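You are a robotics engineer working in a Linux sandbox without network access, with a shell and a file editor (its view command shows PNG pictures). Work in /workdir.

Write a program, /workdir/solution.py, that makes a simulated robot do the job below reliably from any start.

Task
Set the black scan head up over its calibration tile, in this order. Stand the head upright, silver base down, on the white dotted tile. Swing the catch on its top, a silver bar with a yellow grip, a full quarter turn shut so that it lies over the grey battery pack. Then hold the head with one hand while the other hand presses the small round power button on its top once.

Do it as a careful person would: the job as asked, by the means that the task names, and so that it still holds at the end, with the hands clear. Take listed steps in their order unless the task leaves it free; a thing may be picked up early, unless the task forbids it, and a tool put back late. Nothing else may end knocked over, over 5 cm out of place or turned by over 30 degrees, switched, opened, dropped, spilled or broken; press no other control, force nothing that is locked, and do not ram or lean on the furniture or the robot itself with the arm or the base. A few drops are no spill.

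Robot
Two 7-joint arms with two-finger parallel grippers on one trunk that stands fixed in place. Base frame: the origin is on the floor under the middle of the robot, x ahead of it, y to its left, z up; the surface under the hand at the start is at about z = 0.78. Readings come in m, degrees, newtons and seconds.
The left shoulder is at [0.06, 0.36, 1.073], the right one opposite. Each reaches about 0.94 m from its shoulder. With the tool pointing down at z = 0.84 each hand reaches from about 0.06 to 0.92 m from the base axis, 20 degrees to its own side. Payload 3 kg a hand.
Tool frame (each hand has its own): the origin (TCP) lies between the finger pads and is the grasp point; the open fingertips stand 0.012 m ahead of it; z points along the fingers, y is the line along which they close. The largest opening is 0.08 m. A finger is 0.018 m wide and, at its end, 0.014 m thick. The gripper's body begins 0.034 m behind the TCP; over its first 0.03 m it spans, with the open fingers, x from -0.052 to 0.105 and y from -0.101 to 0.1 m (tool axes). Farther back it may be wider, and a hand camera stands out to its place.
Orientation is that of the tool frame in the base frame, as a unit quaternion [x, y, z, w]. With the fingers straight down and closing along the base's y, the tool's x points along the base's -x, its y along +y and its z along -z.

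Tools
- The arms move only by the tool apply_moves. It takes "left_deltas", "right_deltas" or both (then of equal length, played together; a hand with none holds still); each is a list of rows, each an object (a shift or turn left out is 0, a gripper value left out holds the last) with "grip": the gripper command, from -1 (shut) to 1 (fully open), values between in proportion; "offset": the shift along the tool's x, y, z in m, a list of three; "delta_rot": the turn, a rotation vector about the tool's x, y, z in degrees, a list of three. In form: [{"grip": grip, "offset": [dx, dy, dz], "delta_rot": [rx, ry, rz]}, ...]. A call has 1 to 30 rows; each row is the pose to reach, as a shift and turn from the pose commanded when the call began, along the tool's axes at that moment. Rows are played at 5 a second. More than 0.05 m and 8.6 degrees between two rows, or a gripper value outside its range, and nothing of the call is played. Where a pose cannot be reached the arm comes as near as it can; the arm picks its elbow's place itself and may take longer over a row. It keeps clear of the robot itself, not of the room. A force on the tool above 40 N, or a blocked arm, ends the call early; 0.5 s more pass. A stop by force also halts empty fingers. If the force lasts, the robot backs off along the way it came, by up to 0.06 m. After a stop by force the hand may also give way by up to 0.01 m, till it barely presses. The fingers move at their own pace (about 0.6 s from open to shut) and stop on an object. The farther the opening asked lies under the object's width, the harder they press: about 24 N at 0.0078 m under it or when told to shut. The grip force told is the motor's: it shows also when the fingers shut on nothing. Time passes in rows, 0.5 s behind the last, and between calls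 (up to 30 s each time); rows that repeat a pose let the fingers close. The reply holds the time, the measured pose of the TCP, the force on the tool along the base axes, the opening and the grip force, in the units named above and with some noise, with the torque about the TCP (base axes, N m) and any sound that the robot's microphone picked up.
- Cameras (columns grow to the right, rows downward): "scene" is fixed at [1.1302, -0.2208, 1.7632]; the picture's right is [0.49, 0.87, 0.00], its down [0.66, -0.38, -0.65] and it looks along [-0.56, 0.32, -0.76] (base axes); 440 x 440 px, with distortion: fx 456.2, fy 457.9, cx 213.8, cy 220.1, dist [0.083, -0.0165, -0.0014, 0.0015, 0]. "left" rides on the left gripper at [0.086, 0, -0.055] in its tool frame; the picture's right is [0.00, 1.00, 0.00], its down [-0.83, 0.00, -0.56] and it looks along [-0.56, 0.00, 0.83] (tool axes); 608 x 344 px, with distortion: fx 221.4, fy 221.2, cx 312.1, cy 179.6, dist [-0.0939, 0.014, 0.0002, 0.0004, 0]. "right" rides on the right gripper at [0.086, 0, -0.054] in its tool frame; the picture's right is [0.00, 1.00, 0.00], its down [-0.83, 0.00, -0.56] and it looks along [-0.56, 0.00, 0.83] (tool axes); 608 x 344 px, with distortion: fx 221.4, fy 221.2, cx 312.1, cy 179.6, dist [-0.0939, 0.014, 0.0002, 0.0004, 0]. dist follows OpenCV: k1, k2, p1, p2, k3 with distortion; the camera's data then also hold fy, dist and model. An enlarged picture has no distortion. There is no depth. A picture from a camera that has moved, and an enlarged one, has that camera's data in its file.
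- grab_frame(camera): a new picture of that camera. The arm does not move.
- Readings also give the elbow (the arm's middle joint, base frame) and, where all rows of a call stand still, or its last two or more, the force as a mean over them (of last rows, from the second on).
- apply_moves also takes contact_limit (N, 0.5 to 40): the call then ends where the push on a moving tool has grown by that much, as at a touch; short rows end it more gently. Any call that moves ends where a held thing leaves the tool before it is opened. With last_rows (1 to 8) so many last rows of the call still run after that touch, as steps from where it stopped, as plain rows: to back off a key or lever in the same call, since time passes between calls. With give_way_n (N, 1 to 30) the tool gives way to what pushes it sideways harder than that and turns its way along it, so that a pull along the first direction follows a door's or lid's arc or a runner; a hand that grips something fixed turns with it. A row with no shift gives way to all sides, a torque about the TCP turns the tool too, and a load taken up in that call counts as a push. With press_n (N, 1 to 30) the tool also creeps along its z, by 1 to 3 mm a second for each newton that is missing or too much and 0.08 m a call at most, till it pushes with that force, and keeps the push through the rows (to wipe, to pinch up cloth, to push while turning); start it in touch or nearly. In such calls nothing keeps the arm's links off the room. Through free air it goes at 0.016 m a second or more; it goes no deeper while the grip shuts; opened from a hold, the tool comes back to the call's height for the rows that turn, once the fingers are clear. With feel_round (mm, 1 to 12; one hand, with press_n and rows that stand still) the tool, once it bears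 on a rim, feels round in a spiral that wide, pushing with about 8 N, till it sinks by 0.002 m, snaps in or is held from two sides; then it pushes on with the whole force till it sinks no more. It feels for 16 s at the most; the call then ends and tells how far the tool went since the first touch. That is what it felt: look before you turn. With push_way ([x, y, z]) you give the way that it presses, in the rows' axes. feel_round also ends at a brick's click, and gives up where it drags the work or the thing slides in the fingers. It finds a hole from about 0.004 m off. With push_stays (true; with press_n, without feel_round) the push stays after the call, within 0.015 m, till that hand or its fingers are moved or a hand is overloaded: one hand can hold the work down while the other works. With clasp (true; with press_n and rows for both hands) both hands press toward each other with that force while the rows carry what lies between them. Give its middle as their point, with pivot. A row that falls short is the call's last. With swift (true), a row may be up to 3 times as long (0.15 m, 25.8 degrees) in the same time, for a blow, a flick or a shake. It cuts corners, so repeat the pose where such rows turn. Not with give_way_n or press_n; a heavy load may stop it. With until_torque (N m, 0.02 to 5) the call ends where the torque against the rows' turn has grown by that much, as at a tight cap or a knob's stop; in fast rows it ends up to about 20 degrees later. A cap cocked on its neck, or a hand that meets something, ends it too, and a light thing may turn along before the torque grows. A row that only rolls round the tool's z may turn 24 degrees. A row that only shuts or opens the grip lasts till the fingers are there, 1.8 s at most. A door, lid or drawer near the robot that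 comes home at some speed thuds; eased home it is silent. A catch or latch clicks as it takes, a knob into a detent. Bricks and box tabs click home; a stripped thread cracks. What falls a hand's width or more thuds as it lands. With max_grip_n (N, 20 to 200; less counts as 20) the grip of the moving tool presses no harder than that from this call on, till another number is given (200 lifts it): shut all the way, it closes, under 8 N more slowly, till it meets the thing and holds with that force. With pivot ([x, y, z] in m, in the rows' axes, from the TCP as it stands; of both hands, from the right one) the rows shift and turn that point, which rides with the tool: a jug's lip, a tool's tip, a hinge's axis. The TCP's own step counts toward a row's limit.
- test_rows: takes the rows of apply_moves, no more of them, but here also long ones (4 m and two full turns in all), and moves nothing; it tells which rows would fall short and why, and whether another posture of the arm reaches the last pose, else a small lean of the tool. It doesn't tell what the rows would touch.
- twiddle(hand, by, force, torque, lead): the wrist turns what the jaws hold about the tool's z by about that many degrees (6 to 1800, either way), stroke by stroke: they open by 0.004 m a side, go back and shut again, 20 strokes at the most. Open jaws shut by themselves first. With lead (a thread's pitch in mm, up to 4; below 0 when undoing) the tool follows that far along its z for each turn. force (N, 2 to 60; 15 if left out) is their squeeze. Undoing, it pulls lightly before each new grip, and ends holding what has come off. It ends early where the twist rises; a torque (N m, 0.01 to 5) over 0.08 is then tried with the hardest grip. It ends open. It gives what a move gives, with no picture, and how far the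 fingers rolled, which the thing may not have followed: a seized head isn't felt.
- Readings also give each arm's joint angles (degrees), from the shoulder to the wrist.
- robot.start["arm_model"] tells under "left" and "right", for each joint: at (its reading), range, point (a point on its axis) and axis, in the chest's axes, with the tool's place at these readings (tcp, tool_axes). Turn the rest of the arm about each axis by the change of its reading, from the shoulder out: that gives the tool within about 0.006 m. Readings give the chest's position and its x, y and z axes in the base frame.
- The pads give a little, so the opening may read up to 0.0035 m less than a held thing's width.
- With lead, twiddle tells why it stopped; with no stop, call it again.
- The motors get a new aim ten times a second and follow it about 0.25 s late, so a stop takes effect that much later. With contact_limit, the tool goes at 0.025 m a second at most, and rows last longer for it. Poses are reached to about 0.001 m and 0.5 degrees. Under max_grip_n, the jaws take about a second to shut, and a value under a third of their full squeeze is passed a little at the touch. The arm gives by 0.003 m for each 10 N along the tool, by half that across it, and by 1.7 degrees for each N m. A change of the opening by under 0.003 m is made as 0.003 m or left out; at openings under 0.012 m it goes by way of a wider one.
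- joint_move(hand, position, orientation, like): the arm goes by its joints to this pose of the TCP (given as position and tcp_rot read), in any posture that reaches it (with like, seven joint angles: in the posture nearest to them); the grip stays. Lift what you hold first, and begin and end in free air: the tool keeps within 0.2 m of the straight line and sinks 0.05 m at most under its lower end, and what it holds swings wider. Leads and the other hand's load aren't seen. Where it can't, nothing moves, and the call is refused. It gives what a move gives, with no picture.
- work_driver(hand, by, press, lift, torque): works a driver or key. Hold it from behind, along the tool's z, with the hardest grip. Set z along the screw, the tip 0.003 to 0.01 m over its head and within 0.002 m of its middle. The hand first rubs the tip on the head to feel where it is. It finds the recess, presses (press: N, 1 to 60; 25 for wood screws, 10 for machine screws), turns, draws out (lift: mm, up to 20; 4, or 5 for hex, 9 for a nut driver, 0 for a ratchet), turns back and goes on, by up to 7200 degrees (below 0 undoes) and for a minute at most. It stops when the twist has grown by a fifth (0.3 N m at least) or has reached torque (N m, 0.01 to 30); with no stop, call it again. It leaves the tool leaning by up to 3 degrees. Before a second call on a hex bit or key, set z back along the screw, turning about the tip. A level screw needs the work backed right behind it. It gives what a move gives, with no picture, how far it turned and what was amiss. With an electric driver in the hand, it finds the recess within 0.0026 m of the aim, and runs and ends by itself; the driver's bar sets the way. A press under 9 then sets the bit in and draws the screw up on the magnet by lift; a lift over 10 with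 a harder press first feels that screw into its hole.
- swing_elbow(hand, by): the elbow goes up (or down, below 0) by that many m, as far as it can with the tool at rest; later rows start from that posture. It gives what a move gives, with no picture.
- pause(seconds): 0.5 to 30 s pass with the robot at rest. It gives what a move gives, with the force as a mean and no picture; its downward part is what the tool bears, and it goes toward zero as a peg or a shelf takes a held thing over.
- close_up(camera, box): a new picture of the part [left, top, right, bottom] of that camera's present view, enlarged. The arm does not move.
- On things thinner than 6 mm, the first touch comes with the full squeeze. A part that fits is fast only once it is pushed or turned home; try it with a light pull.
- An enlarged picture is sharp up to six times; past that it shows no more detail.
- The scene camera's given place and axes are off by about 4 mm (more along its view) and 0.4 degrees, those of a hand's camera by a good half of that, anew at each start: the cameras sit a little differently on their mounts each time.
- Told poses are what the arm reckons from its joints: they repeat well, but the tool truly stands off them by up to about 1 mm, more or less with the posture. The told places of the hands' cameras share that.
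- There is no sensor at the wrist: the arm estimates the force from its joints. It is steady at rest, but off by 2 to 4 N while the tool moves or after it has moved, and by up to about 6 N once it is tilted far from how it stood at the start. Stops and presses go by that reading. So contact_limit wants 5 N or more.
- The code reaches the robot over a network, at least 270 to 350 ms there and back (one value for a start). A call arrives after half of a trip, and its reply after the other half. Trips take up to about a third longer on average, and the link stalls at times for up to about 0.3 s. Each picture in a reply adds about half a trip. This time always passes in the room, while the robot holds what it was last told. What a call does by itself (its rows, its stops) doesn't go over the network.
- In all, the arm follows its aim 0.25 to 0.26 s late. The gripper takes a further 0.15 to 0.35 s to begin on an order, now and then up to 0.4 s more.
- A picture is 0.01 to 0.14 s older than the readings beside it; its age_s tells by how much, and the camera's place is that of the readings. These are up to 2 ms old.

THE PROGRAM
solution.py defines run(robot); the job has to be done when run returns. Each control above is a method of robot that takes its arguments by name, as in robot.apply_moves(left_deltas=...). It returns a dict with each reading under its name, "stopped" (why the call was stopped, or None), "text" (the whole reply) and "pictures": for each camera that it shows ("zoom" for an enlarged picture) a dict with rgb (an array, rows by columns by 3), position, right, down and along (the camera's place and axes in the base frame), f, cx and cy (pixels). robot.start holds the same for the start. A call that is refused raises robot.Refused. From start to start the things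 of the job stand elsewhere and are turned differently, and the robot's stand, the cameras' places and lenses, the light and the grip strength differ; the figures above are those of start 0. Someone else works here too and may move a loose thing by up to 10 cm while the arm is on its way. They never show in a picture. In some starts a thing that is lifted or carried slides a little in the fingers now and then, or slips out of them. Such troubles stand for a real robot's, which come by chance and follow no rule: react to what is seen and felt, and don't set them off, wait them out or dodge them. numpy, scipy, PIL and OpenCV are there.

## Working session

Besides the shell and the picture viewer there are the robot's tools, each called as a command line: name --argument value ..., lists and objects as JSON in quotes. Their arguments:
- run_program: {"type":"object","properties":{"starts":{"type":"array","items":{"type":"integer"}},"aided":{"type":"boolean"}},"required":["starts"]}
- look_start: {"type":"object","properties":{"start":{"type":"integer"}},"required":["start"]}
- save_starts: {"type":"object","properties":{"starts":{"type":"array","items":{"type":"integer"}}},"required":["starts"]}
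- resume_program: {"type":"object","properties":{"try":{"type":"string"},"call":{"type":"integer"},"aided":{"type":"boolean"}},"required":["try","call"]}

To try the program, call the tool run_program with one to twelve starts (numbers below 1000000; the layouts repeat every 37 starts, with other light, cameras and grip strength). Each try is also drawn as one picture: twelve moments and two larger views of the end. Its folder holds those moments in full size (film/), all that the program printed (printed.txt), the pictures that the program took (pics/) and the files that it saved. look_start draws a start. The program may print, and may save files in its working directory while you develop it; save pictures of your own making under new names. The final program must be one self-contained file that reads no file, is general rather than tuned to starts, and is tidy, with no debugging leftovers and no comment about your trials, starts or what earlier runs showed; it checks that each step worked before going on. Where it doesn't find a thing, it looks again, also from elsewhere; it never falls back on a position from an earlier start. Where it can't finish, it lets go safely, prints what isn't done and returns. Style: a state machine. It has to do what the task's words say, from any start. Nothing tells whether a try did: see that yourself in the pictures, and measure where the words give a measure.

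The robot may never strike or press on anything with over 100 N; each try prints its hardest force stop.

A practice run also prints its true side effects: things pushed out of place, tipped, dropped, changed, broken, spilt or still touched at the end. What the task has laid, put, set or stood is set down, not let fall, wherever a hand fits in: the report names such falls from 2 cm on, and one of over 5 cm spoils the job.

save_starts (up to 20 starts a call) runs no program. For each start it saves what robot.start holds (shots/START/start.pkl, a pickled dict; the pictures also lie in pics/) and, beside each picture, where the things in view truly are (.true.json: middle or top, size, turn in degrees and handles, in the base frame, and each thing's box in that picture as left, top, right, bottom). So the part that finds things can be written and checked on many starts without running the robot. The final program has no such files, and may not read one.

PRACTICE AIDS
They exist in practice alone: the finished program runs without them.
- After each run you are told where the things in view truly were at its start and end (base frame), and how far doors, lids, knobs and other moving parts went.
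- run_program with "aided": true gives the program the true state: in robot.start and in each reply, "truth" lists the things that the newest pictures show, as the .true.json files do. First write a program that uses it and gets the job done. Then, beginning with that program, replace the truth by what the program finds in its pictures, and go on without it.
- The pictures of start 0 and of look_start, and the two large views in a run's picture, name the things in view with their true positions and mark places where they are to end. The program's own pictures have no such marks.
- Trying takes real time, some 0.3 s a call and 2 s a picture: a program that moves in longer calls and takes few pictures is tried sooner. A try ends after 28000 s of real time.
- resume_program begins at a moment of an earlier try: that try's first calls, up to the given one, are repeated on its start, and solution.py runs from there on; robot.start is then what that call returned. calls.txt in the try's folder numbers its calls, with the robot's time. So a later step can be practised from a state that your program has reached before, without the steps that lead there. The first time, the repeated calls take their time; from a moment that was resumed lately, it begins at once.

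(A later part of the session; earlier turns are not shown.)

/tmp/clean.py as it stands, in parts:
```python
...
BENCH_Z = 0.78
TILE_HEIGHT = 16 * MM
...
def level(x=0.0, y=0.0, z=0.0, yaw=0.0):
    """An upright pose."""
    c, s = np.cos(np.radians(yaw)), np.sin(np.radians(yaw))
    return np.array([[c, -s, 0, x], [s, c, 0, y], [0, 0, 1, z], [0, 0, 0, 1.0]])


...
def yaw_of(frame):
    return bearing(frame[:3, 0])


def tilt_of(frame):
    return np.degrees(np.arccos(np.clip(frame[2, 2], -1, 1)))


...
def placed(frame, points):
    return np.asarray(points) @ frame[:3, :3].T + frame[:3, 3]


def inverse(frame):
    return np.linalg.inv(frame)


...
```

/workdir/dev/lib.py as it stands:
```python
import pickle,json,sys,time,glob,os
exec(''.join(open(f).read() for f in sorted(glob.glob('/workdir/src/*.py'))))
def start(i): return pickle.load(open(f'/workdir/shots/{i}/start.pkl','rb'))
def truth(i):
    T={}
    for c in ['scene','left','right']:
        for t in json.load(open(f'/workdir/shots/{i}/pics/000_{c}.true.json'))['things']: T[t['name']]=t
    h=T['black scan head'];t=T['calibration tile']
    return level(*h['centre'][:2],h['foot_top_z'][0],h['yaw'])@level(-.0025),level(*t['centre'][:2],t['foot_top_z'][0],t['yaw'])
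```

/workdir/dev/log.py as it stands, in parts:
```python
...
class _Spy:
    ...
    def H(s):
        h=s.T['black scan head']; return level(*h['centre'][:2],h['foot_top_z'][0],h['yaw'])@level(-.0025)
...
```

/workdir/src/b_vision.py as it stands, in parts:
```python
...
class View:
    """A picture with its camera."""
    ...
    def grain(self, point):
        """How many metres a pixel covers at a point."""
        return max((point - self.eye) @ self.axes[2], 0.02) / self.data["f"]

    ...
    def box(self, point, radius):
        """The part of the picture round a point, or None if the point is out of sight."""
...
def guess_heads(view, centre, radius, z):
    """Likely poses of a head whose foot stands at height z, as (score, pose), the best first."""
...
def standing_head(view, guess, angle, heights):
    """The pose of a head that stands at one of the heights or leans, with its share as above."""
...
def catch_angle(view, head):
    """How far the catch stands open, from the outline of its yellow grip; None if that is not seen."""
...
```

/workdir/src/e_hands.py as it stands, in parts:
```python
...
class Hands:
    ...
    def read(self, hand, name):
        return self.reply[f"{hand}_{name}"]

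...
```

```bash
cd /workdir; cat src/f_job.py
```

```text
# ---------------------------------------------------------------- the job

class Job:
    """The state machine. Each state does one step, looks at the result and returns the next state."""
    MAX_STATES, MAX_TROUBLES = 80, 10

    def __init__(self, robot):
        self.robot, self.hands, self.eyes = robot, Hands(robot), Eyes(robot)
        self.arms = {hand: Arm(hand, robot.start) for hand in HANDS}
        self.planner = self.plan = None
        self.head = self.tile = self.home = None
        self.angle, self.tile_distance = 90.0, np.inf
        self.head_known = self.tile_known = self.tile_touched = False
        self.lit_at_first, self.pressed = None, False

    def run(self):
        state, troubles = self.survey, 0
        for _ in range(self.MAX_STATES):
            try:
                state = state()
            except (Trouble, self.robot.Refused) as trouble:
                print(f"{state.__name__}: {trouble}")
                troubles += 1
                state = self.recover if troubles < self.MAX_TROUBLES else None
            if state is None:
                break
        self.leave()

    # ------------------------------------------------------------ what is known

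    def on_tile(self):
        return self.head[2, 3] > BENCH_Z + TILE_HEIGHT / 2 and tilt_of(self.head) < LEANING

    def stands_well(self):
        return self.on_tile() and apart(self.head, self.tile) < 0.015

    def note_head(self, seen):
        self.head, self.angle, self.head_known = seen.pose, seen.angle, True
        if self.lit_at_first is None:
            self.lit_at_first = seen.lit
        elif seen.lit is not None and seen.lit != self.lit_at_first and self.angle <= SHUT:
            self.pressed = True

    def note_tile(self, seen):
        """Take a sighting of the tile in, unless a nearer one still holds. Tells whether it has moved."""
        shifted = self.tile_known and apart(seen.pose, self.tile) > 0.008 + 0.012 * (seen.distance + self.tile_distance)
        if shifted or not self.tile_known or seen.distance < self.tile_distance:
            self.tile, self.tile_distance, self.tile_known = seen.pose, seen.distance, True
            if not self.tile_touched:
                self.home = self.tile
        return shifted

    def sight_head(self, hand):
        """Look at the head from close by; it must be about where it was thought to be."""
        thought = self.head
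        seen = self.eyes.head(hand, self.eyes.view(hand), thought, 0.15, self.angle)
        if seen is None:
            self.head_known = False
            raise Trouble("the head is not to be seen where it should be")
        self.note_head(seen)
        change = inverse(thought) @ self.head
        if np.hypot(*change[:2, 3]) > 0.025 or abs(change[2, 3]) > 0.01 or abs(yaw_of(change)) > 8:
            raise Trouble("the head stands elsewhere than it was thought to")

    def tile_has_moved(self, cameras):
        """Look for the tile with one camera after the other; None if none sees it."""
        for camera in cameras:
            seen = self.eyes.tile(camera, self.eyes.view(camera), self.tile, 0.15)
            if seen:
                return self.note_tile(seen)
        return None

    # ------------------------------------------------------------ parts of steps

    def begin(self, way, park=True):
        """Get the other hand out of the way, bring this one to the start, and have the robot test the way."""
        other = HANDS[1 - HANDS.index(way.hand)]
        parking = park and self.planner.park(other, self.tile, way)
        if parking and abs(parking.poses[0] - self.hands.aim[other]).max() > 0.1:
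            self.hands.swing(other, parking.poses[0], parking.posture)
        try:
            self.hands.swing(way.hand, way.poses[0], way.posture)
            self.hands.test(way.hand, way.poses[1:])
        except Trouble:
            self.planner.refused.append(way)
            raise
        return way.hand

    def take_hold(self, hand, look, grip):
        """Come to the head, looking twice on the way, and shut the fingers on its body."""
        self.hands.go(hand, [look], grip=1)
        self.sight_head(hand)
        self.hands.go(hand, [backed(self.head @ grip, 0.05)], 0.12)
        self.sight_head(hand)
        self.head_known = False
        self.hands.go(hand, [backed(self.head @ grip, 0.045)], 0.05)
        self.hands.edge_up(hand, self.head @ grip)
        self.hands.grip(hand, -1)
        self.check_hold(hand)

    def check_hold(self, hand):
        if not self.hands.holds_body(hand):
            raise Trouble("the head is not in the fingers")

    def regard_grip(self, hand, grip):
        """The hand's pose in the frame of the head that it carries, as the picture shows it."""
        self.check_hold(hand)
        now = self.hands.pose(hand)
        head = held_head(self.eyes.view(hand), now @ inverse(grip), self.angle)
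        return grip if head is None else inverse(head) @ now

    def set_down(self, hand):
        """Lower the head until it stands, and open the fingers."""
        self.hands.feel(hand, [at_height(self.hands.aim[hand], BENCH_Z + CARRY_GRIP[2, 3] - 0.006)], 0.02, contact_limit=10)
        self.hands.feel(hand, [raised(self.hands.aim[hand], -0.002)], 0.02)
        self.hands.grip(hand, 1)

    def let_go(self, hand):
        """Put down what the hand holds, and take the hand up and away."""
        hands = self.hands
        if hands.aim[hand][2, 3] < ABOVE_HEAD - 0.02:
            if hands.holds_body(hand):
                self.set_down(hand)
            elif hands.read(hand, "opening") > 0.003 or hand in hands.carrying:
                hands.grip(hand, 1)
            back = -hands.aim[hand][:3, 2] * [1, 1, 0]
            clear = moved(hands.aim[hand], 0.06 * back / max(np.linalg.norm(back), 0.5) + [0, 0, 0.035])
            hands.feel(hand, [clear, over(clear)], 0.08)
        hands.carrying.discard(hand)
        if hands.aim[hand][2, 3] < ALOFT_Z - 0.02:
            hands.feel(hand, [self.arms[hand].aloft(hands.aim[hand])], grip=1)

    def vantages(self):
        """Pictures from where the cameras are, then from more and more places over the bench."""
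        first = self.hands.reply is self.robot.start
        yield [(camera, View(self.robot.start["pictures"][camera]) if first else self.eyes.view(camera))
               for camera in (*HANDS, "scene")]
        for reach, outward in ((0.36, -20), (0.55, -15), (0.4, 20), (0.25, -45)):
            for hand, arm in self.arms.items():
                heading = outward * np.sign(arm.shoulder[1])
                frame = tool(arm.shoulder + reach * unit(heading) + [0, 0, 0.2], heading, 95, False)
                way = arm.way([frame], [], BOLD)
                if way:
                    self.hands.swing(hand, frame, way.posture)
            yield [(camera, self.eyes.view(camera)) for camera in (*HANDS, "scene")]

    # ------------------------------------------------------------ states

    def survey(self):
        """Find the tile and the head. The tile cannot be seen while the head stands on it."""
        middle, all_views, tile_seen = level(0.65, 0.2, BENCH_Z), [], False
        for views in self.vantages():
            all_views += views
            for camera, view in views:
                if not (tile_seen and camera == "scene"):
                    seen = self.eyes.tile(camera, view, middle, 0.78)
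                    tile_seen = tile_seen or bool(seen)
                    if seen:
                        self.note_tile(seen)
            heights = (BENCH_Z,) if tile_seen else (BENCH_Z, BENCH_Z + TILE_HEIGHT)
            for camera, view in views:
                if not self.head_known:
                    seen = self.eyes.head(camera, view, middle, 0.78, self.angle, heights)
                    if seen:
                        self.note_head(seen)
            if self.head_known and (tile_seen or self.tile is not None and apart(self.head, self.tile) < 0.15):
                self.tile_known = True
                self.planner = self.planner or Planner(self.arms, Bench(all_views, self.head, self.tile))
                return self.decide
        print("Not found:", "the tile" if self.head_known else "the head, standing upright")
        return None

    def decide(self):
        """Choose the next step from how things stand."""
        planner = self.planner
        if self.stands_well():
            if self.pressed and self.angle <= SHUT:
                return self.push_tile if apart(self.tile, self.home) > LEEWAY + 0.005 else None
            if planner.will_do(self.tile, self.home, self.head, self.angle):
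                return self.shut_catch if self.angle > SHUT else self.press_button
            self.plan = None
        self.plan = (self.plan and planner.keep_to(self.plan, self.head, self.tile)
                     or planner.choose(self.head, self.tile, self.home, self.angle))
        if self.plan is None:
            print("The arms cannot reach the head and the tile as the job needs.")
            return None
        return {"carry": self.carry_head, "slide": self.slide_head, "drag": self.drag_tile}[self.plan.way.choice["step"]]

    def carry_head(self):
        """Lift the head a little, and stand it on the tile or at a stop on the bench."""
        way, hands = self.plan.way, self.hands
        hand, goal = self.begin(way), way.choice["goal"]
        cameras = [hand, HANDS[1 - HANDS.index(hand)], "scene"]
        on_tile = goal[2, 3] > BENCH_Z + TILE_HEIGHT / 2
        place = inverse(self.tile) @ goal
        self.take_hold(hand, way.poses[1], CARRY_GRIP)
        hands.carrying.add(hand)
        start, end = at_height(level(*self.head[:3, 3], yaw_of(self.head)), CARRY_Z), at_height(goal, CARRY_Z)
        turn = way.choice["turn"] + wrap(yaw_of(end) - yaw_of(start) - way.choice["turn"])
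        hands.go(hand, [raised(hands.aim[hand], CARRY_Z - self.head[2, 3])], 0.05)
        grip = self.regard_grip(hand, CARRY_GRIP)
        if on_tile and not self.on_tile():
            share = max(1 - 0.14 / max(apart(start, end), MM), 0)
            short = level(*(start[:3, 3] * (1 - share) + end[:3, 3] * share), yaw_of(start) + turn * share)
            hands.go(hand, [frame @ grip for frame in glide(start, short, turn * share)], 0.08)
            if self.tile_has_moved(cameras):
                self.plan, back = None, glide(short, start, -turn * share)
                while len(back) > 1 and apart(back[-2], self.tile) > 0.14:
                    back.pop()
                hands.go(hand, [frame @ grip for frame in back], 0.08)
                raise Trouble("the tile has been moved")
            grip = self.regard_grip(hand, grip)
            start, end, turn = short, at_height(self.tile @ place, CARRY_Z), turn * (1 - share)
        hands.go(hand, [frame @ grip for frame in glide(start, end, turn)], 0.08)
        grip = self.regard_grip(hand, grip)
        hands.go(hand, [end @ grip], 0.05)
        self.set_down(hand)
        hands.carrying.discard(hand)
        self.head = at_height(end, goal[2, 3])
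        hands.go(hand, [moved(hands.aim[hand], placed(end, [0.06, 0, 0.035]) - end[:3, 3]),
                        backed(self.head @ CARRY_GRIP, 0.12)], 0.1)
        return self.review(way)

    def slide_head(self):
        """Draw the head over the bench by its pack end, when its button end is out of reach."""
        way, hands = self.plan.way, self.hands
        hand, goal, grip = self.begin(way), way.choice["goal"], way.choice["grip"]
        self.take_hold(hand, way.poses[1], grip)
        hands.go(hand, [frame @ grip for frame in glide(self.head, goal)[1:]], 0.05)
        hands.grip(hand, 1)
        self.head = goal
        hands.go(hand, way.poses[-3:-1], 0.1)
        return self.review(way)

    def drag_tile(self):
        """Draw the bare tile closer under the fingertips."""
        way, hands = self.plan.way, self.hands
        hand, goal, touch = self.begin(way), way.choice["goal"], way.choice["touch"]
        hands.go(hand, [way.poses[1]], grip=0.3)
        shifted = self.tile_has_moved([hand])
        self.tile_known = shifted is not None
        if shifted is not False:
            self.plan = None
            raise Trouble("the tile lies elsewhere than it was thought to")
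        hands.go(hand, [raised(self.tile @ touch, 0.03)], 0.12)
        if not hands.feel(hand, [raised(self.tile @ touch, -0.008)], 0.02, contact_limit=7):
            self.tile_known = False
            raise Trouble("the fingers did not meet the tile")
        self.tile_known, self.tile_touched = False, True
        down = {"press_n": 15, "push_way": (-hands.aim[hand][2, :3]).tolist()}
        hands.play(hand, [hands.aim[hand]] * 4, **down)
        hands.go(hand, [at_height(frame @ touch, hands.aim[hand][2, 3]) for frame in glide(self.tile, goal)], 0.05, **down)
        self.tile = goal
        hands.go(hand, [raised(hands.aim[hand], 0.025)], 0.05)
        hands.go(hand, [way.poses[-2]], grip=1)
        if self.tile_has_moved([hand]) is None:
            raise Trouble("the tile is not to be seen after it was drawn")
        hands.go(hand, [way.poses[-1]])
        return self.decide

    def shut_catch(self):
        """Take the yellow grip between the fingers and turn it about the catch's pivot."""
        way, hands = self.planner.catch(self.head, self.angle, BOLD), self.hands
        hand = self.begin(way)
        hands.go(hand, [way.poses[1]], grip=-0.2)
        self.sight_head(hand)
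        _, *turning, away = catch_poses(self.head, self.angle, way.choice["grip"])
        self.head_known = False
        hands.go(hand, [backed(turning[0], 0.03)], 0.12)
        hands.edge_up(hand, turning[0])
        if not 0.004 < hands.grip(hand, -1) < 0.014:
            raise Trouble("the catch's grip is not in the fingers")
        hands.go(hand, turning[1:], 0.06)
        hands.grip(hand, -0.2)
        hands.go(hand, [away], 0.1)
        return self.review(way)

    def press_button(self):
        """Hold the head by its pack end, and press the button with the other hand's fingertips."""
        _, hold, press = self.planner.press(self.head, BOLD)
        hands, holder = self.hands, self.begin(hold)
        self.take_hold(holder, hold.poses[1], hold.choice["grip"])
        if not self.pressed and self.angle <= SHUT and self.stands_well():
            presser = self.begin(press, park=False)
            wait, hover, pressed = press_poses(self.head, press.choice["press"])
            hands.go(presser, [wait], grip=-1)
            hands.go(presser, [hover], 0.08)
            self.check_hold(holder)
            hands.play(presser, in_steps(hover, [pressed], 1.5 * MM, 1) + [raised(pressed, 0.012)],
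                       contact_limit=13, last_rows=1)
            self.pressed = hands.heard("click")
            hands.go(presser, [hover, wait, press.poses[-1]], 0.12)
            hands.grip(presser, 1)
        hands.grip(holder, 1)
        hands.go(holder, hold_poses(self.head, hold.choice["grip"])[1::-1], 0.1)
        return self.review(hold)

    def push_tile(self):
        """Push the tile back to where it lay, with the head on it."""
        way, hands = self.planner.push(self.tile, self.home, self.head, BOLD), self.hands
        if way is None:
            return None
        hand = self.begin(way)
        hands.go(hand, way.poses[1:3], 0.12, grip=0.5)
        hands.edge_up(hand, way.poses[3])
        riding, self.head_known = inverse(self.head) @ self.tile, False
        hands.go(hand, way.poses[4:6], 0.04)
        self.tile = way.choice["goal"] @ inverse(way.choice["side"]) @ self.tile
        hands.go(hand, way.poses[6:], 0.12)
        if self.survey() is None:
            return None
        self.tile = self.head @ riding if self.on_tile() else self.tile
        return self.decide

    def review(self, way):
        """See what a step has done to the head, and rise."""
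        self.sight_head(way.hand)
        self.hands.go(way.hand, way.poses[-1:], grip=1)
        return self.decide

    def recover(self):
        """Get the hands clear after trouble, and go on from what is known or can be seen."""
        for hand in sorted(HANDS, key=self.hands.holds_body):
            self.let_go(hand)
        return self.decide if self.head_known and self.tile_known and self.planner else self.survey

    def leave(self):
        """Let go of everything and tell what is not done."""
        try:
            self.recover()
        except (Trouble, self.robot.Refused) as trouble:
            print(f"The hands may not be clear: {trouble}")
        known = self.head_known and self.tile is not None
        for done, what in ((known and self.stands_well(), "the head stands on the tile"),
                           (self.angle <= SHUT, "the catch is shut"), (self.pressed, "the power button was pressed"),
                           (self.tile is None or apart(self.tile, self.home) < 0.05, "the tile is in its place")):
            print("Done:" if done else "NOT done:", what)


def run(robot):
    Job(robot).run()
```

```bash
cd /workdir; cat src/d_plan.py
```

```text
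# ---------------------------------------------------------------- ways of doing each step

CARRY_GRIP = tool(np.array([10, 0, 129.5]) * MM, 180, 60, True)
CARRY_Z = BENCH_Z + 28 * MM
ABOVE_HEAD = BENCH_Z + 0.235
HOLD_GRIPS = [tool(np.array([-65, 0, 124]) * MM, 0, pitch, True) for pitch in (20, 35, 50)]
HOLD_LOOK = tool(np.array([-110, 0, 225]) * MM, 0, 45, True)
CATCH_GRIPS = [tool(np.array([-6, 0, 195]) * MM, heading, pitch, True)
               for heading in (0, 180) for pitch in (105, 90, 75, 60, 45)]
CATCH_OVERSHOOT = 2.5
SHUT = 10
PUSHER = tool(np.array([-63, 0, 18]) * MM, 0, 57, False)
LEEWAY = 0.036
CAREFUL, BOLD = 1.0, 0.25


def backed(frame, distance):
    return frame @ pose((0, 0, -distance))


def over(frame):
    """The pose lifted so far that the hand is above a head, wherever that stands."""
    return raised(frame, max(ABOVE_HEAD - frame[2, 3], 0))


def tip_at(point, heading, pitch, camera_up):
    """The tool pose with the lower edge of the fingertips on a point."""
    return tool(point, heading, pitch, camera_up) @ pose(np.array([9 if camera_up else -9, 0, -12]) * MM)


PRESS_POSES = [press for press in (tip_at(BUTTON, heading, pitch, camera_up) for heading in range(90, 271, 30)
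                                   for pitch in (80, 60, 42) for camera_up in (True, False))
               if gap_to_head(hand_balls(press), np.eye(4)) > 6 * MM]


def easiest(ways):
    return min((way for way in ways if way), key=lambda way: way.cost, default=None)


def at_height(frame, z):
    return raised(frame, z - frame[2, 3])


def carry_poses(start, goal, turn):
    """Look, grip, lift and carry, set down, draw back, look."""
    carried = [frame @ CARRY_GRIP for frame in glide(at_height(start, CARRY_Z), at_height(goal, CARRY_Z), turn)]
    return [backed(start @ CARRY_GRIP, 0.12), start @ CARRY_GRIP, *carried, goal @ CARRY_GRIP,
            goal @ moved(CARRY_GRIP, [0.06, 0, 0.035]), backed(goal @ CARRY_GRIP, 0.12)]


def slide_poses(start, goal, grip):
    """Look, come near, grip the pack end, slide the head over the bench, draw back, look."""
    return [*hold_poses(start, grip), *[frame @ grip for frame in glide(start, goal)[1:-1]],
            *hold_poses(goal, grip)[::-1]]


def catch_poses(head, angle, grip):
    """Look, straddle the yellow grip, turn it shut, draw back."""
    turning = [catch_frame(head, part) @ grip for part in np.linspace(angle, -CATCH_OVERSHOOT, 9)]
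    return [raised(backed(turning[0], 0.06), 0.04), *turning, raised(backed(turning[-1], 0.06), 0.04)]


def hold_poses(head, grip):
    """Look, come near, grip the pack end."""
    return [head @ HOLD_LOOK, head @ backed(grip, 0.05), head @ grip]


def press_poses(head, press):
    """Wait, hover, press the button."""
    return [over(head @ backed(press, 0.06)), raised(head @ press, 0.015), raised(head @ press, -0.008)]


def drag_poses(tile, goal, touch):
    """Look, touch the tile, drag it, look."""
    dragged = [frame @ touch for frame in glide(tile, goal)]
    return [over(backed(dragged[0], 0.06)), *dragged, over(backed(dragged[-1], 0.06))]


def push_poses(side, goal):
    """Look, come down behind a side of the tile, push it, draw back, look."""
    behind = moved(PUSHER, [-0.03, 0, 0])
    return [over(side @ moved(behind, [-0.04, 0, 0])), raised(side @ behind, 0.03), side @ behind, side @ PUSHER,
            goal @ PUSHER, raised(goal @ behind, 0.01), over(goal @ moved(behind, [-0.04, 0, 0]))]


@dataclass
class Plan:
    """Where the tile and the head are to stand, and the way of the next step toward that."""
    tile: np.ndarray
    head: np.ndarray
    cost: float
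    way: Way


class Planner:
    """Finds ways for the steps, and a stand for the head at which all of them can be done."""

    def __init__(self, arms, bench):
        self.arms, self.bench = arms, bench
        self.refused = []

    def way(self, hand, poses, heads, care, **choice):
        """A way through the poses that begins and ends aloft, unless the robot has refused its like."""
        arm = self.arms[hand]
        poses = [arm.aloft(poses[0]), *poses, arm.aloft(poses[-1])]
        if any(old.hand == hand and all(abs(old.poses[k] - poses[k]).max() < 0.04 for k in (2, -3))
               for old in self.refused):
            return None
        way = arm.way(poses, heads, care)
        if way:
            way.choice = choice
        return way

    def park(self, hand, target, other):
        """A way to a pose from which the hand watches the target, clear of the other hand's way."""
        arm, options = self.arms[hand], []
        for reach, outward, rise in ((0.36, 0, 0.22), (0.3, 5, 0.36), (0.3, 40, 0.36)):
            position = arm.shoulder + reach * unit(outward * np.sign(arm.shoulder[1])) + [0, 0, rise]
            line = target[:3, 3] - position
            pitch = min(34 + np.degrees(np.arctan2(-line[2], np.hypot(*line[:2]))), 90)
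            way = arm.way([tool(position, bearing(line), pitch, False)], [], BOLD)
            if way:
                options.append((min(gap_between(way.balls[0], np.vstack(other.balls)), 0.08), way))
        return best_of(options) if options else None

    def carriers(self, head, care):
        """The hands that can take the head up from a pose, or set it down there."""
        return {hand for hand, arm in self.arms.items()
                if arm.reaches([backed(head @ CARRY_GRIP, 0.12), head @ CARRY_GRIP], care)}

    def can_hold(self, head, care):
        """A quick test of whether one hand reaches the pack end and the other the button."""
        return any(self.arms[presser].spare(head @ PRESS_POSES).max() > 0
                   and any(self.arms[holder].reaches(hold_poses(head, grip), care) for grip in HOLD_GRIPS)
                   for holder, presser in (HANDS, HANDS[::-1]))

    def carry(self, start, goal, care):
        turn = wrap(yaw_of(goal) - yaw_of(start))
        turns = [turn] if abs(turn) < 100 else [turn, turn - 360 * np.sign(turn)]
        return easiest(self.way(hand, carry_poses(start, goal, turn), glide(start, goal, turn), care,
                                step="carry", goal=goal, turn=turn) for hand in HANDS for turn in turns)

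    def slide(self, start, goal, care):
        return easiest(self.way(hand, slide_poses(start, goal, grip), glide(start, goal), care,
                                step="slide", goal=goal, grip=grip) for hand in HANDS for grip in HOLD_GRIPS)

    def catch(self, head, angle, care):
        return easiest(self.way(hand, catch_poses(head, angle, grip), [head], care, grip=grip)
                       for hand in HANDS for grip in CATCH_GRIPS)

    def press(self, head, care):
        """The cost and the ways of the hand that holds and of the hand that presses, or None."""
        pairs = []
        for holder, presser in (HANDS, HANDS[::-1]):
            holds = [self.way(holder, hold_poses(head, grip), [head], care, grip=grip) for grip in HOLD_GRIPS]
            holds = [hold for hold in holds if hold]
            for press in PRESS_POSES if holds else []:
                way = self.way(presser, press_poses(head, press), [head], care, press=press)
                for hold in holds if way else []:
                    gap = gap_between(hold.balls_at(-2), np.vstack(way.balls))
                    if gap > 0.02 + 0.01 * care:
                        pairs.append((hold.cost + way.cost + 2 * np.exp(-gap / 0.03), hold, way))
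        return min(pairs, key=lambda pair: pair[0], default=None)

    def drags(self, tile, goal, care):
        """All ways to drag the tile to a goal, the easiest first."""
        ways = []
        for hand, arm in self.arms.items():
            ahead = bearing(tile[:3, 3] - arm.shoulder) - yaw_of(tile)
            for pitch, short in ((60, 0), (45, 0.025)):
                for heading in ahead + np.array([0, -35, 35]):
                    touch = tip_at([0, 0, TILE_HEIGHT] - short * unit(heading), heading, pitch, True)
                    way = self.way(hand, drag_poses(tile, goal, touch), [], care, step="drag", goal=goal, touch=touch)
                    if way:
                        way.cost += 20 * short
                        ways.append(way)
        return sorted(ways, key=lambda way: way.cost)

    def push(self, tile, home, head, care):
        """A way to push the tile home by a side along which the head lies; it only runs square to that side."""
        heading = bearing(home[:3, 3] - tile[:3, 3])
        askew = wrap(heading - yaw_of(tile), 90)
        steer = np.clip(askew, -4, 4)
        side = level(*tile[:3, 3], heading - askew + steer)
        ahead, aside, _ = placed(inverse(side), home[:3, 3])
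        if abs(wrap(yaw_of(head) - yaw_of(side) + steer - 90, 180)) > 12 - 8 * care:
            return None
        for short in (0, 0.012, 0.024):
            if np.hypot(short, aside) < LEEWAY - 0.01 * care:
                goal = side @ level(ahead - short)
                way = easiest(self.way(hand, push_poses(side, goal), [], care, side=side, goal=goal) for hand in HANDS)
                if way:
                    way.cost += 30 * short
                    return way
        return None

    def shut_and_push(self, tile, home, head, angle, care):
        """The cost of shutting the catch at a stand and of pushing the tile home, or None."""
        ways = [self.push(tile, home, head, care)] if apart(tile, home) > LEEWAY else []
        if all(ways) and angle > SHUT:
            ways.append(self.catch(head, angle, care))
        return sum(way.cost for way in ways) if all(ways) else None

    def will_do(self, tile, home, head, angle):
        """Whether the rest of the job can be done where the head now stands."""
        return self.shut_and_push(tile, home, head, angle, BOLD) is not None and bool(self.press(head, BOLD))

    def spots(self, tile, home):
        """Lists of places for the tile, from where it lies to ever farther from home, with their costs."""
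        yield 0.0, [tile]
        inward = bearing(sum(arm.shoulder for arm in self.arms.values()) / 2 - home[:3, 3])
        yield 1.0, [moved(home, 0.028 * unit(inward + aside)) for aside in (-50, -25, 0, 25, 50)]
        for length in np.arange(0.06, 0.75, 0.03):
            yield 2.0 + 3 * length, [
                home @ level(yaw=quarter + turn) @ level(length, yaw=-quarter)
                for turn in (0, -10, 10, -20, 20) for quarter in range(0, 360, 90)
                if abs(wrap(yaw_of(home) + quarter + turn - inward)) < 70]

    def keep_to(self, plan, head, tile):
        """The plan's next step from how things now stand, or None if that has become too hard."""
        spot = tile if apart(tile, plan.tile) < 0.012 else plan.tile
        goal = spot @ inverse(plan.tile) @ plan.head
        ways = Search(self, head, tile, (CAREFUL + BOLD) / 2).direct(head, spot, goal)
        return ways and Plan(spot, goal, plan.cost, ways[0])

    def choose(self, head, tile, home, angle):
        """The plan with the least moving about and the least strain, or None."""
        for care in (CAREFUL, BOLD):
            search, plans, rounds = Search(self, head, tile, care), [], 0
            for cost, spots in self.spots(tile, home):
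                if plans and (rounds == 2 or cost + 1 > min(plan.cost for plan in plans)):
                    break
                rounds += bool(plans)
                for plan in islice(search.plans(spots, home, angle), 2):
                    plan.cost += cost
                    plans.append(plan)
            if plans:
                return min(plans, key=lambda plan: plan.cost)
        return None


class Search:
    """The search for ways to bring the head and the tile from where they are to a stand."""

    def __init__(self, planner, head, tile, care):
        self.planner, self.head, self.tile, self.care = planner, head, tile, care
        self.known = {}

    def once(self, method, *poses):
        """What a method of the planner gives for these poses, worked out only the first time."""
        key = (method.__name__, np.array(poses).tobytes())
            self.known[key] = method(*poses, self.care)

    def direct(self, head, spot, goal):
        """The ways that drag the tile to its spot, if need be, and carry the head onto it; or None."""
        ways = []
        if spot is not self.tile:
            if gap_to_line(head, self.tile, spot) < 0.135 + 0.015 * self.care:
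                return None
            ways.append(next((way for way in self.once(self.planner.drags, self.tile, spot)
                              if gap_to_head(np.vstack(way.balls), head) > 0.012 + 0.015 * self.care), None))
        if all(ways):
            ways.append(self.planner.carry(head, goal, self.care))
        return ways if all(ways) else None

    @cached_property
    def stops(self):
        """Free poses at which the head may be put by, the handiest first."""
        head = self.head
        places = [level(*(head[:2, 3] + shift), BENCH_Z, yaw_of(head)) for shift in grid(*[np.arange(-300, 301, 60)] * 2)]
        stops = [(apart(head, place) + abs(turn) / 700, place @ level(yaw=turn)) for place in places
                 if self.planner.bench.is_clear(head, place, 0.08) for turn in range(-150, 151, 30)]
        return sorted(stops, key=lambda stop: stop[0])

    def by_stop(self, spot, goal):
        """The like, with the head first carried or slid to a stop, to be gripped anew there."""
        planner, head, tile = self.planner, self.head, self.tile
        placers = self.once(planner.carriers, goal)
        found = []
        for effort, stop in self.stops:
            if (gap_to_line(stop, tile, spot) < 0.15 or abs(wrap(yaw_of(goal) - yaw_of(stop))) > 120
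                    or not placers & self.once(planner.carriers, stop)):
                continue
            first = self.once(planner.carriers, head) and self.once(planner.carry, head, stop)
            if (not first and head[2, 3] < BENCH_Z + 0.005
                    and gap_to_line(tile, head, stop) > min(0.13, apart(head, tile) - 0.005)):
                first = self.once(planner.slide, head, stop)
            rest = first and self.direct(stop, spot, goal)
            if rest:
                found.append((1.0 + effort + first.cost + sum(way.cost for way in rest), first))
            if len(found) == 6:
                break
        return min(found, key=lambda route: route[0], default=None)

    def plans(self, spots, home, angle):
        """Plans for the given places of the tile, from the most promising on."""
        planner, trials = self.planner, []
        for spot in spots:
            if spot is not self.tile and not planner.bench.is_clear(self.tile, spot, 0.06):
                continue
            for turn in range(0, 360, 15 if apart(spot, home) < LEEWAY else 90):
                goal = spot @ level(z=TILE_HEIGHT, yaw=turn + CATCH_OVERSHOOT)
                if self.once(planner.carriers, goal) and planner.can_hold(goal, self.care):
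                    cost = planner.shut_and_push(spot, home, goal, angle, self.care)
                    if cost is not None:
                        ways = self.direct(self.head, spot, goal)
                        route = ways and (sum(way.cost for way in ways), ways[0])
                        trials.append((cost + abs(wrap(yaw_of(spot) - yaw_of(home))) / 50, route, spot, goal))
        for cost, route, spot, goal in sorted(trials, key=lambda trial: trial[0] + (trial[1] or [2])[0]):
            pair = planner.press(goal, self.care)
            route = pair and (route or self.by_stop(spot, goal))
            if route:
                yield Plan(spot, goal, cost + pair[0] + route[0], route[1])
```

```bash
cd /workdir; cat src/b_z_bench.py src/c_arm.py; cat dev/cat.py; ls runs/015_start38 | head -40; grep -v "^.*tile left\|tile right" runs/015_start40/log.txt | head -40
```

```text
class Bench:
    """A map of where the bench top is bare, from the hands' views; the scene's fills in round the head."""
    CELL = 0.01

    def __init__(self, views, head, tile):
        self.points = plane((0.65, 0.2), 0.9, self.CELL, BENCH_Z)
        to_head, to_tile = (np.linalg.norm(self.points[..., :2] - frame[:2, 3], axis=-1) for frame in (head, tile))
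        votes, shaded = np.zeros(to_head.shape), to_tile < 0.085
        for camera, view in views:
            colours = np.log(view.sample(cv2.medianBlur(view.rgb, 3), self.points) + 10)
            behind = hidden(self.points.reshape(-1, 3), view.eye, head, HEAD_HULL + [[-0.025], [0.025]])
            behind = behind.reshape(votes.shape)
            seen = ~np.isnan(colours[..., 0]) & (to_tile > 0.085) & ~behind
            near = seen & (np.minimum(to_head, to_tile) < 0.2)
            if near.sum() < 100:
                continue
            light = colours.mean(-1)
            usual = np.median(colours[near & (light >= np.median(light[near]))], axis=0)
            tint = abs(colours - usual - (light - usual.mean())[..., None]).max(-1)
            rough = ndimage.morphological_gradient(np.nan_to_num(light), 3)
            bare = (light - usual.mean() > -0.7) & (tint < 0.1) & (rough < 0.6)
            votes += seen * np.where(bare, 1, -0.6) * (1 if camera in HANDS else 0.1 * (to_head < 0.3))
            shaded |= behind & (camera in HANDS)
        self.bare = ndimage.median_filter((votes > 0) | ((votes == 0) & shaded), 3)

    def is_clear(self, start, end, radius):
        """Whether a disc finds bare bench all the way, or no less of it than where it starts."""
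        offsets = self.points[~self.bare][:, :2] - start[:2, 3]
        line = end[:2, 3] - start[:2, 3]
        share = np.clip(offsets @ line / max(line @ line, 1e-9), 0, 1)
        from_start = np.linalg.norm(offsets, axis=1)
        from_line = np.linalg.norm(offsets - share[:, None] * line, axis=1)
        return bool(from_line.min() > min(radius, max(from_start.min() - self.CELL / 2, radius / 2)))

# ---------------------------------------------------------------- the arms

# Balls round the gripper and the wrist, as x, y, z and radius in the tool's frame.
HAND_BALLS = np.array([[0, y, -56, 24] for y in range(-80, 81, 20)] + [[0, y, -80, 30] for y in (-70, -35, 35, 70)]
                      + [[-41, 0, -60, 16], [-41, 0, -78, 16], [92, 0, -71, 23], [55, 0, -88, 15],
                         [0, 0, -125, 48], [0, 0, -170, 52], [0, 0, -215, 55]]) * MM
FOREARM_RADIUS = 0.065
EASY_POSTURE = np.array([0, 0, 0, 100, 0, 90, 0])
ALOFT_Z = BENCH_Z + 0.38


def crossing(axis):
    """The matrix that gives axis x vector for rows of vectors."""
    x, y, z = axis
    return np.array([[0, z, -y], [-z, 0, x], [y, -x, 0]])


def dots(a, b):
    return np.einsum("...i,...i", a, b)


def spin(axis, angle, vectors):
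    """Vectors turned about one axis by angles in radians."""
    along = vectors @ np.outer(axis, axis)
    return along + (vectors - along) * np.cos(angle)[:, None] + vectors @ crossing(axis) * np.sin(angle)[:, None]


def angle_about(axis, a, b):
    return np.arctan2(dots(a @ crossing(axis), b), dots(a, b) - (a @ axis) * (b @ axis))


def two_turns(outer, inner, a, b):
    """Both pairs of angles about two crossed axes that turn a into b; NaN where there are none."""
    a, b = (np.vstack([vectors, vectors]) for vectors in np.broadcast_arrays(a, b))
    u, v = b @ outer, a @ inner
    with np.errstate(invalid="ignore"):
        w = np.repeat([1, -1], len(a) // 2) * np.sqrt(dots(a, a) - u * u - v * v)
    between = np.column_stack([u, v, w]) @ [outer, inner, inner @ crossing(outer)]
    return angle_about(outer, between, b), angle_about(inner, a, between)


def hand_balls(frame):
    return np.column_stack([placed(frame, HAND_BALLS[:, :3]), HAND_BALLS[:, 3]])


def gap_to_head(balls, head, boxes=HEAD_HULL):
    """The least distance of each set of balls from the head."""
    centres = placed(inverse(head), balls[..., :3])[..., None, :]
    outside = np.maximum(np.maximum(boxes[:, 0] - centres, centres - boxes[:, 1]), 0)
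    return (np.linalg.norm(outside, axis=-1).min(-1) - balls[..., 3]).min(-1)


def gap_between(first, second):
    return (np.linalg.norm(first[:, None, :3] - second[:, :3], axis=-1) - first[:, None, 3] - second[:, 3]).min()


@dataclass
class Way:
    """A way through tool poses that an arm can follow; `posture` is how it begins."""
    hand: str
    poses: list
    cost: float
    posture: np.ndarray
    steps: list
    balls: list
    choice: dict = field(default_factory=dict)

    def balls_at(self, index):
        """The balls round the arm at one of the poses."""
        return self.balls[np.argmin([abs(step - self.poses[index]).max() for step in self.steps])]


class Arm:
    """The kinematics of one arm."""

    def __init__(self, hand, start):
        model = start["arm_model"][hand]
        chest = pose(start["chest position"], np.transpose(start["chest axes"]))
        self.hand = hand
        self.at, self.range = np.array(model["at"]), np.array(model["range"])
        self.points = placed(chest, model["point"])
        self.axes = np.array(model["axis"]) @ chest[:3, :3].T
        self.to_rest = inverse(chest @ pose(model["tcp"], np.transpose(model["tool_axes"])))
        self.shoulder, self.elbow, self.wrist = self.points[[0, 3, 4]]
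        self.upper, self.lower = (np.linalg.norm(end - self.elbow) for end in (self.shoulder, self.wrist))
        self.straight = angle_about(self.axes[3], self.wrist - self.elbow, self.elbow - self.shoulder)
        wrist = placed(self.to_rest, self.wrist)
        self.wrist_back, self.wrist_aside = -wrist[2], np.hypot(*wrist[:2])

    def spare(self, poses):
        """How much reach the arm has to spare at each pose."""
        poses = np.asarray(poses)
        along = poses[..., :3, 2]
        line = poses[..., :3, 3] - self.wrist_back * along - self.shoulder
        ahead = dots(line, along)
        return self.upper + self.lower - np.hypot(ahead, np.sqrt(dots(line, line) - ahead ** 2) - self.wrist_aside)

    def aloft(self, frame):
        """A pose above the given one, from which the arm is free to swing."""
        out = (frame[:3, 3] - self.shoulder) * [1, 1, 0]
        inward = np.clip(np.linalg.norm(out) - 0.62, 0, 0.1)
        return moved(frame, [0, 0, max(ALOFT_Z - frame[2, 3], 0.02)] - inward * unit(bearing(out)))

    def postures(self, poses, margin):
        """All postures that reach the poses within the joints' ranges, with the last joint in small steps.

        Gives for each the number of its pose, its joint angles, its elbow and its wrist.
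        """
        axes, middle, half = self.axes, self.range.mean(1), np.ptp(self.range, axis=1) / 2
        motion = np.asarray(poses) @ self.to_rest
        steps = np.radians(np.arange(margin - half[6], half[6] - margin, 3) + middle[6] - self.at[6])
        number, turns = np.repeat(np.arange(len(poses)), len(steps)), np.tile(steps, len(poses))[:, None]

        def readings():
            joints = slice(7 - turns.shape[1], 7)
            return wrap(self.at[joints] + np.degrees(turns) - middle[joints]) + middle[joints]

        def in_range():
            joints = slice(7 - turns.shape[1], 7)
            return (abs(readings() - middle[joints]) <= half[joints] - margin + 1e-6).all(1)

        def from_hand(vector, joints):
            """Where a vector fixed to an earlier link points, given the turns of the joints after it."""
            for joint in joints:
                vector = spin(axes[joint], -turns[:, joint - 7], vector)
            return np.einsum("nij,nj->ni", motion[number, :3, :3], vector)

        up, down = self.shoulder - self.elbow, self.wrist - self.elbow
        shoulder = np.einsum("nji,nj->ni", motion[:, :3, :3], self.shoulder - motion[:, :3, 3])
        line = spin(axes[6], turns[:, 0], shoulder[number] - self.points[6]) + self.points[6] - self.wrist
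        cosine = (dots(line, line) - self.upper ** 2 - self.lower ** 2) / (2 * self.upper * self.lower)
        number, turns, line, cosine = (values[abs(cosine) < 1] for values in (number, turns, line, cosine))
        fourth = self.straight + np.arccos(cosine)
        wrist_turns = two_turns(axes[4], axes[5], line, spin(axes[3], -fourth, up) - down)
        number, turns = np.tile(number, 2), np.column_stack([np.tile(fourth, 2), *wrist_turns, np.tile(turns[:, 0], 2)])
        keep = in_range()
        number, turns = number[keep], turns[keep]

        along, across = from_hand(axes[2], range(3, 7)), from_hand(axes[3], range(3, 7))
        first, second = two_turns(axes[0], axes[1], axes[2], along)
        third = angle_about(axes[2], axes[3], spin(axes[1], -second, spin(axes[0], -first, np.tile(across, (2, 1)))))
        number, turns = np.tile(number, 2), np.column_stack([first, second, third, np.tile(turns, (2, 1))])
        keep = in_range()
        number, turns = number[keep], turns[keep]
        elbows = self.shoulder - from_hand(up, range(3, 7))
        return number, readings(), elbows, elbows + from_hand(down, range(4, 7))

    def reaches(self, poses, care):
        """Whether some posture reaches each of the poses. `care` scales the margins to be kept."""
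        return self.spare(poses).min() > 0.012 * care and len(set(self.postures(poses, 8 * care)[0])) == len(poses)

    def way(self, poses, heads, care):
        """The easiest way through the poses, or None. `heads` are the poses that the head takes meanwhile."""
        if not self.reaches(poses, care):
            return None
        steps = [poses[0]] + in_steps(poses[0], poses[1:], 0.08, 20)
        number, joints, elbows, wrists = self.postures(steps, 8 * care)
        shares = np.array([0.4, 0.7, 1.0])[:, None]
        forearms = elbows[:, None] * (1 - shares) + wrists[:, None] * shares
        forearms = np.dstack([forearms, np.full(forearms.shape[:2], FOREARM_RADIUS)])
        margins = np.minimum(joints - self.range[:, 0], self.range[:, 1] - joints)
        bend = joints[:, 3] - self.at[3] - np.degrees(self.straight)
        strain = (np.exp(-margins / 15).sum(1) + 2 * np.exp(-bend / 20)
                  + 4 * np.maximum(self.shoulder[2] + 0.1 - elbows[:, 2], 0)
                  + 0.1 * (((joints - EASY_POSTURE) / 90)[:, :5] ** 2).sum(1))
        lowest = forearms[..., 2].min(1) - FOREARM_RADIUS - BENCH_Z
        chosen, links, total = [], [], None
        for k, step in enumerate(steps):
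            here = np.flatnonzero((number == k) & (lowest > 0.04))
            if heads and (lowest[here] < 0.23).any():
                here = here[gap_to_head(forearms[here], min(heads, key=lambda head: apart(head, step))) > 0.01]
            if not len(here):
                return None
            if chosen:
                jump = cdist(joints[here], joints[chosen[-1]])
                through = total + np.where(jump < 55, (jump / 60) ** 2, np.inf)
                links.append(through.argmin(1))
            total = strain[here] + (through.min(1) if chosen else 0)
            chosen.append(here)
            if not np.isfinite(total.min()):
                return None
        picks = [total.argmin()]
        for link in links[::-1]:
            picks.insert(0, link[picks[0]])
        picks = [here[pick] for here, pick in zip(chosen, picks)]
        balls = [np.vstack([hand_balls(step), forearms[pick]]) for step, pick in zip(steps, picks)]
        return Way(self.hand, poses, total.min() / len(steps), joints[picks[0]], steps, balls)
import pickle,sys,glob
from PIL import Image
d=sorted(glob.glob('runs/'+sys.argv[1]+'*'))[-1]
ims=[]
for n in sys.argv[2:]:
    r=pickle.load(open(f'{d}/{n}.pkl','rb'))['pictures']; ims.append(Image.fromarray(list(r.values())[0]['rgb']))
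cols=min(len(ims),4 if ims[0].size[0]<500 else 3)
w=max(i.size[0] for i in ims);h=max(i.size[1] for i in ims)
W=Image.new('RGB',(w*cols,h*((len(ims)+cols-1)//cols)))
for k,im in enumerate(ims): W.paste(im,((k%cols)*w,(k//cols)*h))
W.save('dev/v.png')
calls.txt
film
film.png
log.txt
p001.pkl
p002.pkl
p003.pkl
p008.pkl
p010.pkl
p011.pkl
p012.pkl
p013.pkl
p014.pkl
p015.pkl
p019.pkl
p021.pkl
p022.pkl
p023.pkl
p024.pkl
p025.pkl
p026.pkl
p030.pkl
p032.pkl
p033.pkl
p034.pkl
p035.pkl
p036.pkl
p037.pkl
p041.pkl
p043.pkl
p044.pkl
p045.pkl
p046.pkl
p047.pkl
p048.pkl
p052.pkl
p054.pkl
p055.pkl
p056.pkl
p057.pkl
0 survey  t=0 real 0
4   head left ('d0.58', '-3,2,0 1.1', 'tilt 0', 86.0, True) (0, 90.0)
20 carry_head left t=46 real 43
25   head left None (0, 90.0)
25   TROUBLE the head is not to be seen where it should be
25 recover  t=55 real 53
26 survey  t=58 real 55
32   head left ('d0.48', '-1,-4,0 0.6', 'tilt 0', 86.0, True) (0, 90.0)
32 carry_head left t=58 real 63
36   head left None (0, 90.0)
36   TROUBLE the head is not to be seen where it should be
36 recover  t=66 real 69
37 survey  t=69 real 72
43   head left ('d0.47', '-4,-0,0 0.5', 'tilt 0', 90.0, True) (0, 90.0)
43 carry_head left t=69 real 80
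47   head left None (0, 90.0)
47   TROUBLE the head is not to be seen where it should be
47 recover  t=76 real 85
48 survey  t=80 real 87
54   head left ('d0.47', '-3,-0,0 0.5', 'tilt 0', 90.0, True) (0, 90.0)
54 carry_head left t=80 real 95
58   head left None (0, 90.0)
58   TROUBLE the head is not to be seen where it should be
58 recover  t=87 real 100
59 survey  t=90 real 102
65   head left ('d0.47', '-3,-0,0 0.5', 'tilt 0', 90.0, True) (0, 90.0)
65 carry_head left t=90 real 110
69   head left None (0, 90.0)
69   TROUBLE the head is not to be seen where it should be
69 recover  t=98 real 117
70 survey  t=102 real 119
76   head left ('d0.47', '-4,0,0 0.5', 'tilt 0', 90.0, True) (0, 90.0)
76 carry_head left t=102 real 128
80   head left None (0, 90.0)
80   TROUBLE the head is not to be seen where it should be
80 recover  t=109 real 134
81 survey  t=112 real 136
87   head left ('d0.47', '-4,-0,0 0.5', 'tilt 0', 90.0, True) (0, 90.0)
87 carry_head left t=112 real 145
91   head left None (0, 90.0)
```

```bash
cd /workdir; python3 dev/cat.py 015_start38 p007 p008; cat runs/015_start38/calls.txt | head -12
```

```text
1 0.7 s close_up
2 1.8 s close_up
3 2.5 s close_up
4 6.8 s joint_move
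5 12.5 s joint_move
6 12.8 s test_rows
7 14.4 s apply_moves
8 14.7 s grab_frame
9 17.7 s apply_moves
10 18.0 s grab_frame
11 18.4 s grab_frame
12 18.9 s grab_frameTraceback (most recent call last):
  File "/workdir/dev/cat.py", line 6, in <module>
    r=pickle.load(open(f'{d}/{n}.pkl','rb'))['pictures']; ims.append(Image.fromarray(list(r.values())[0]['rgb']))
                  ~~~~^^^^^^^^^^^^^^^^^^^^^
FileNotFoundError: [Errno 2] No such file or directory: 'runs/015_start38/p007.pkl'
```

```bash
cd /workdir; python3 dev/cat.py 015_start38 p008 p019; cat > dev/t_close.py <<'E'
exec(open('/workdir/dev/lib.py').read())
def load(run,n):
    d=sorted(glob.glob('/workdir/runs/'+run+'*'))[-1]
    r=pickle.load(open(f'{d}/{n}.pkl','rb')); T={t['name']:t for t in r.get('truth',[])}
    return r,T,View(list(r['pictures'].values())[0])
def TH(T):
    h=T['black scan head']; return level(*h['centre'][:2],h['foot_top_z'][0],h['yaw'])@level(-.0025)
def err(A,B):
    D=inverse(B)@A; return '%.1f,%.1f,%.1f yaw %.1f tilt %.1f'%(*(D[:3,3]*1e3),yaw_of(D),tilt_of(A))
if __name__=='__main__':
    r,T,v=load(sys.argv[1],sys.argv[2]); H=TH(T)
    print(v.grain(placed(H,[0,0,.15])), v.box(placed(H,[0,0,.15]),.11))
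    g,s=standing_head(v,H,90,(BENCH_Z,BENCH_Z+TILE_HEIGHT)); print(err(g,H),s,catch_angle(v,g))
    print([(round(s,2),err(g,H)) for s,g in guess_heads(v,H[:3,3],.15,BENCH_Z+.008)[:3]])
E
python3 dev/t_close.py 015_start38 p008
```

```text
0.0007778839301329762 [60, 0, 559, 283]
0.1,1.1,0.0 yaw -0.0 tilt 0.0 0.8055555555555556 90.0
[(np.float32(0.95), '4.0,1.3,8.0 yaw 2.0 tilt 0.0'), (np.float32(0.43), '92.5,-101.5,8.0 yaw 26.0 tilt 0.0'), (np.float32(0.37), '21.9,35.7,8.0 yaw -70.0 tilt 0.0')]
```

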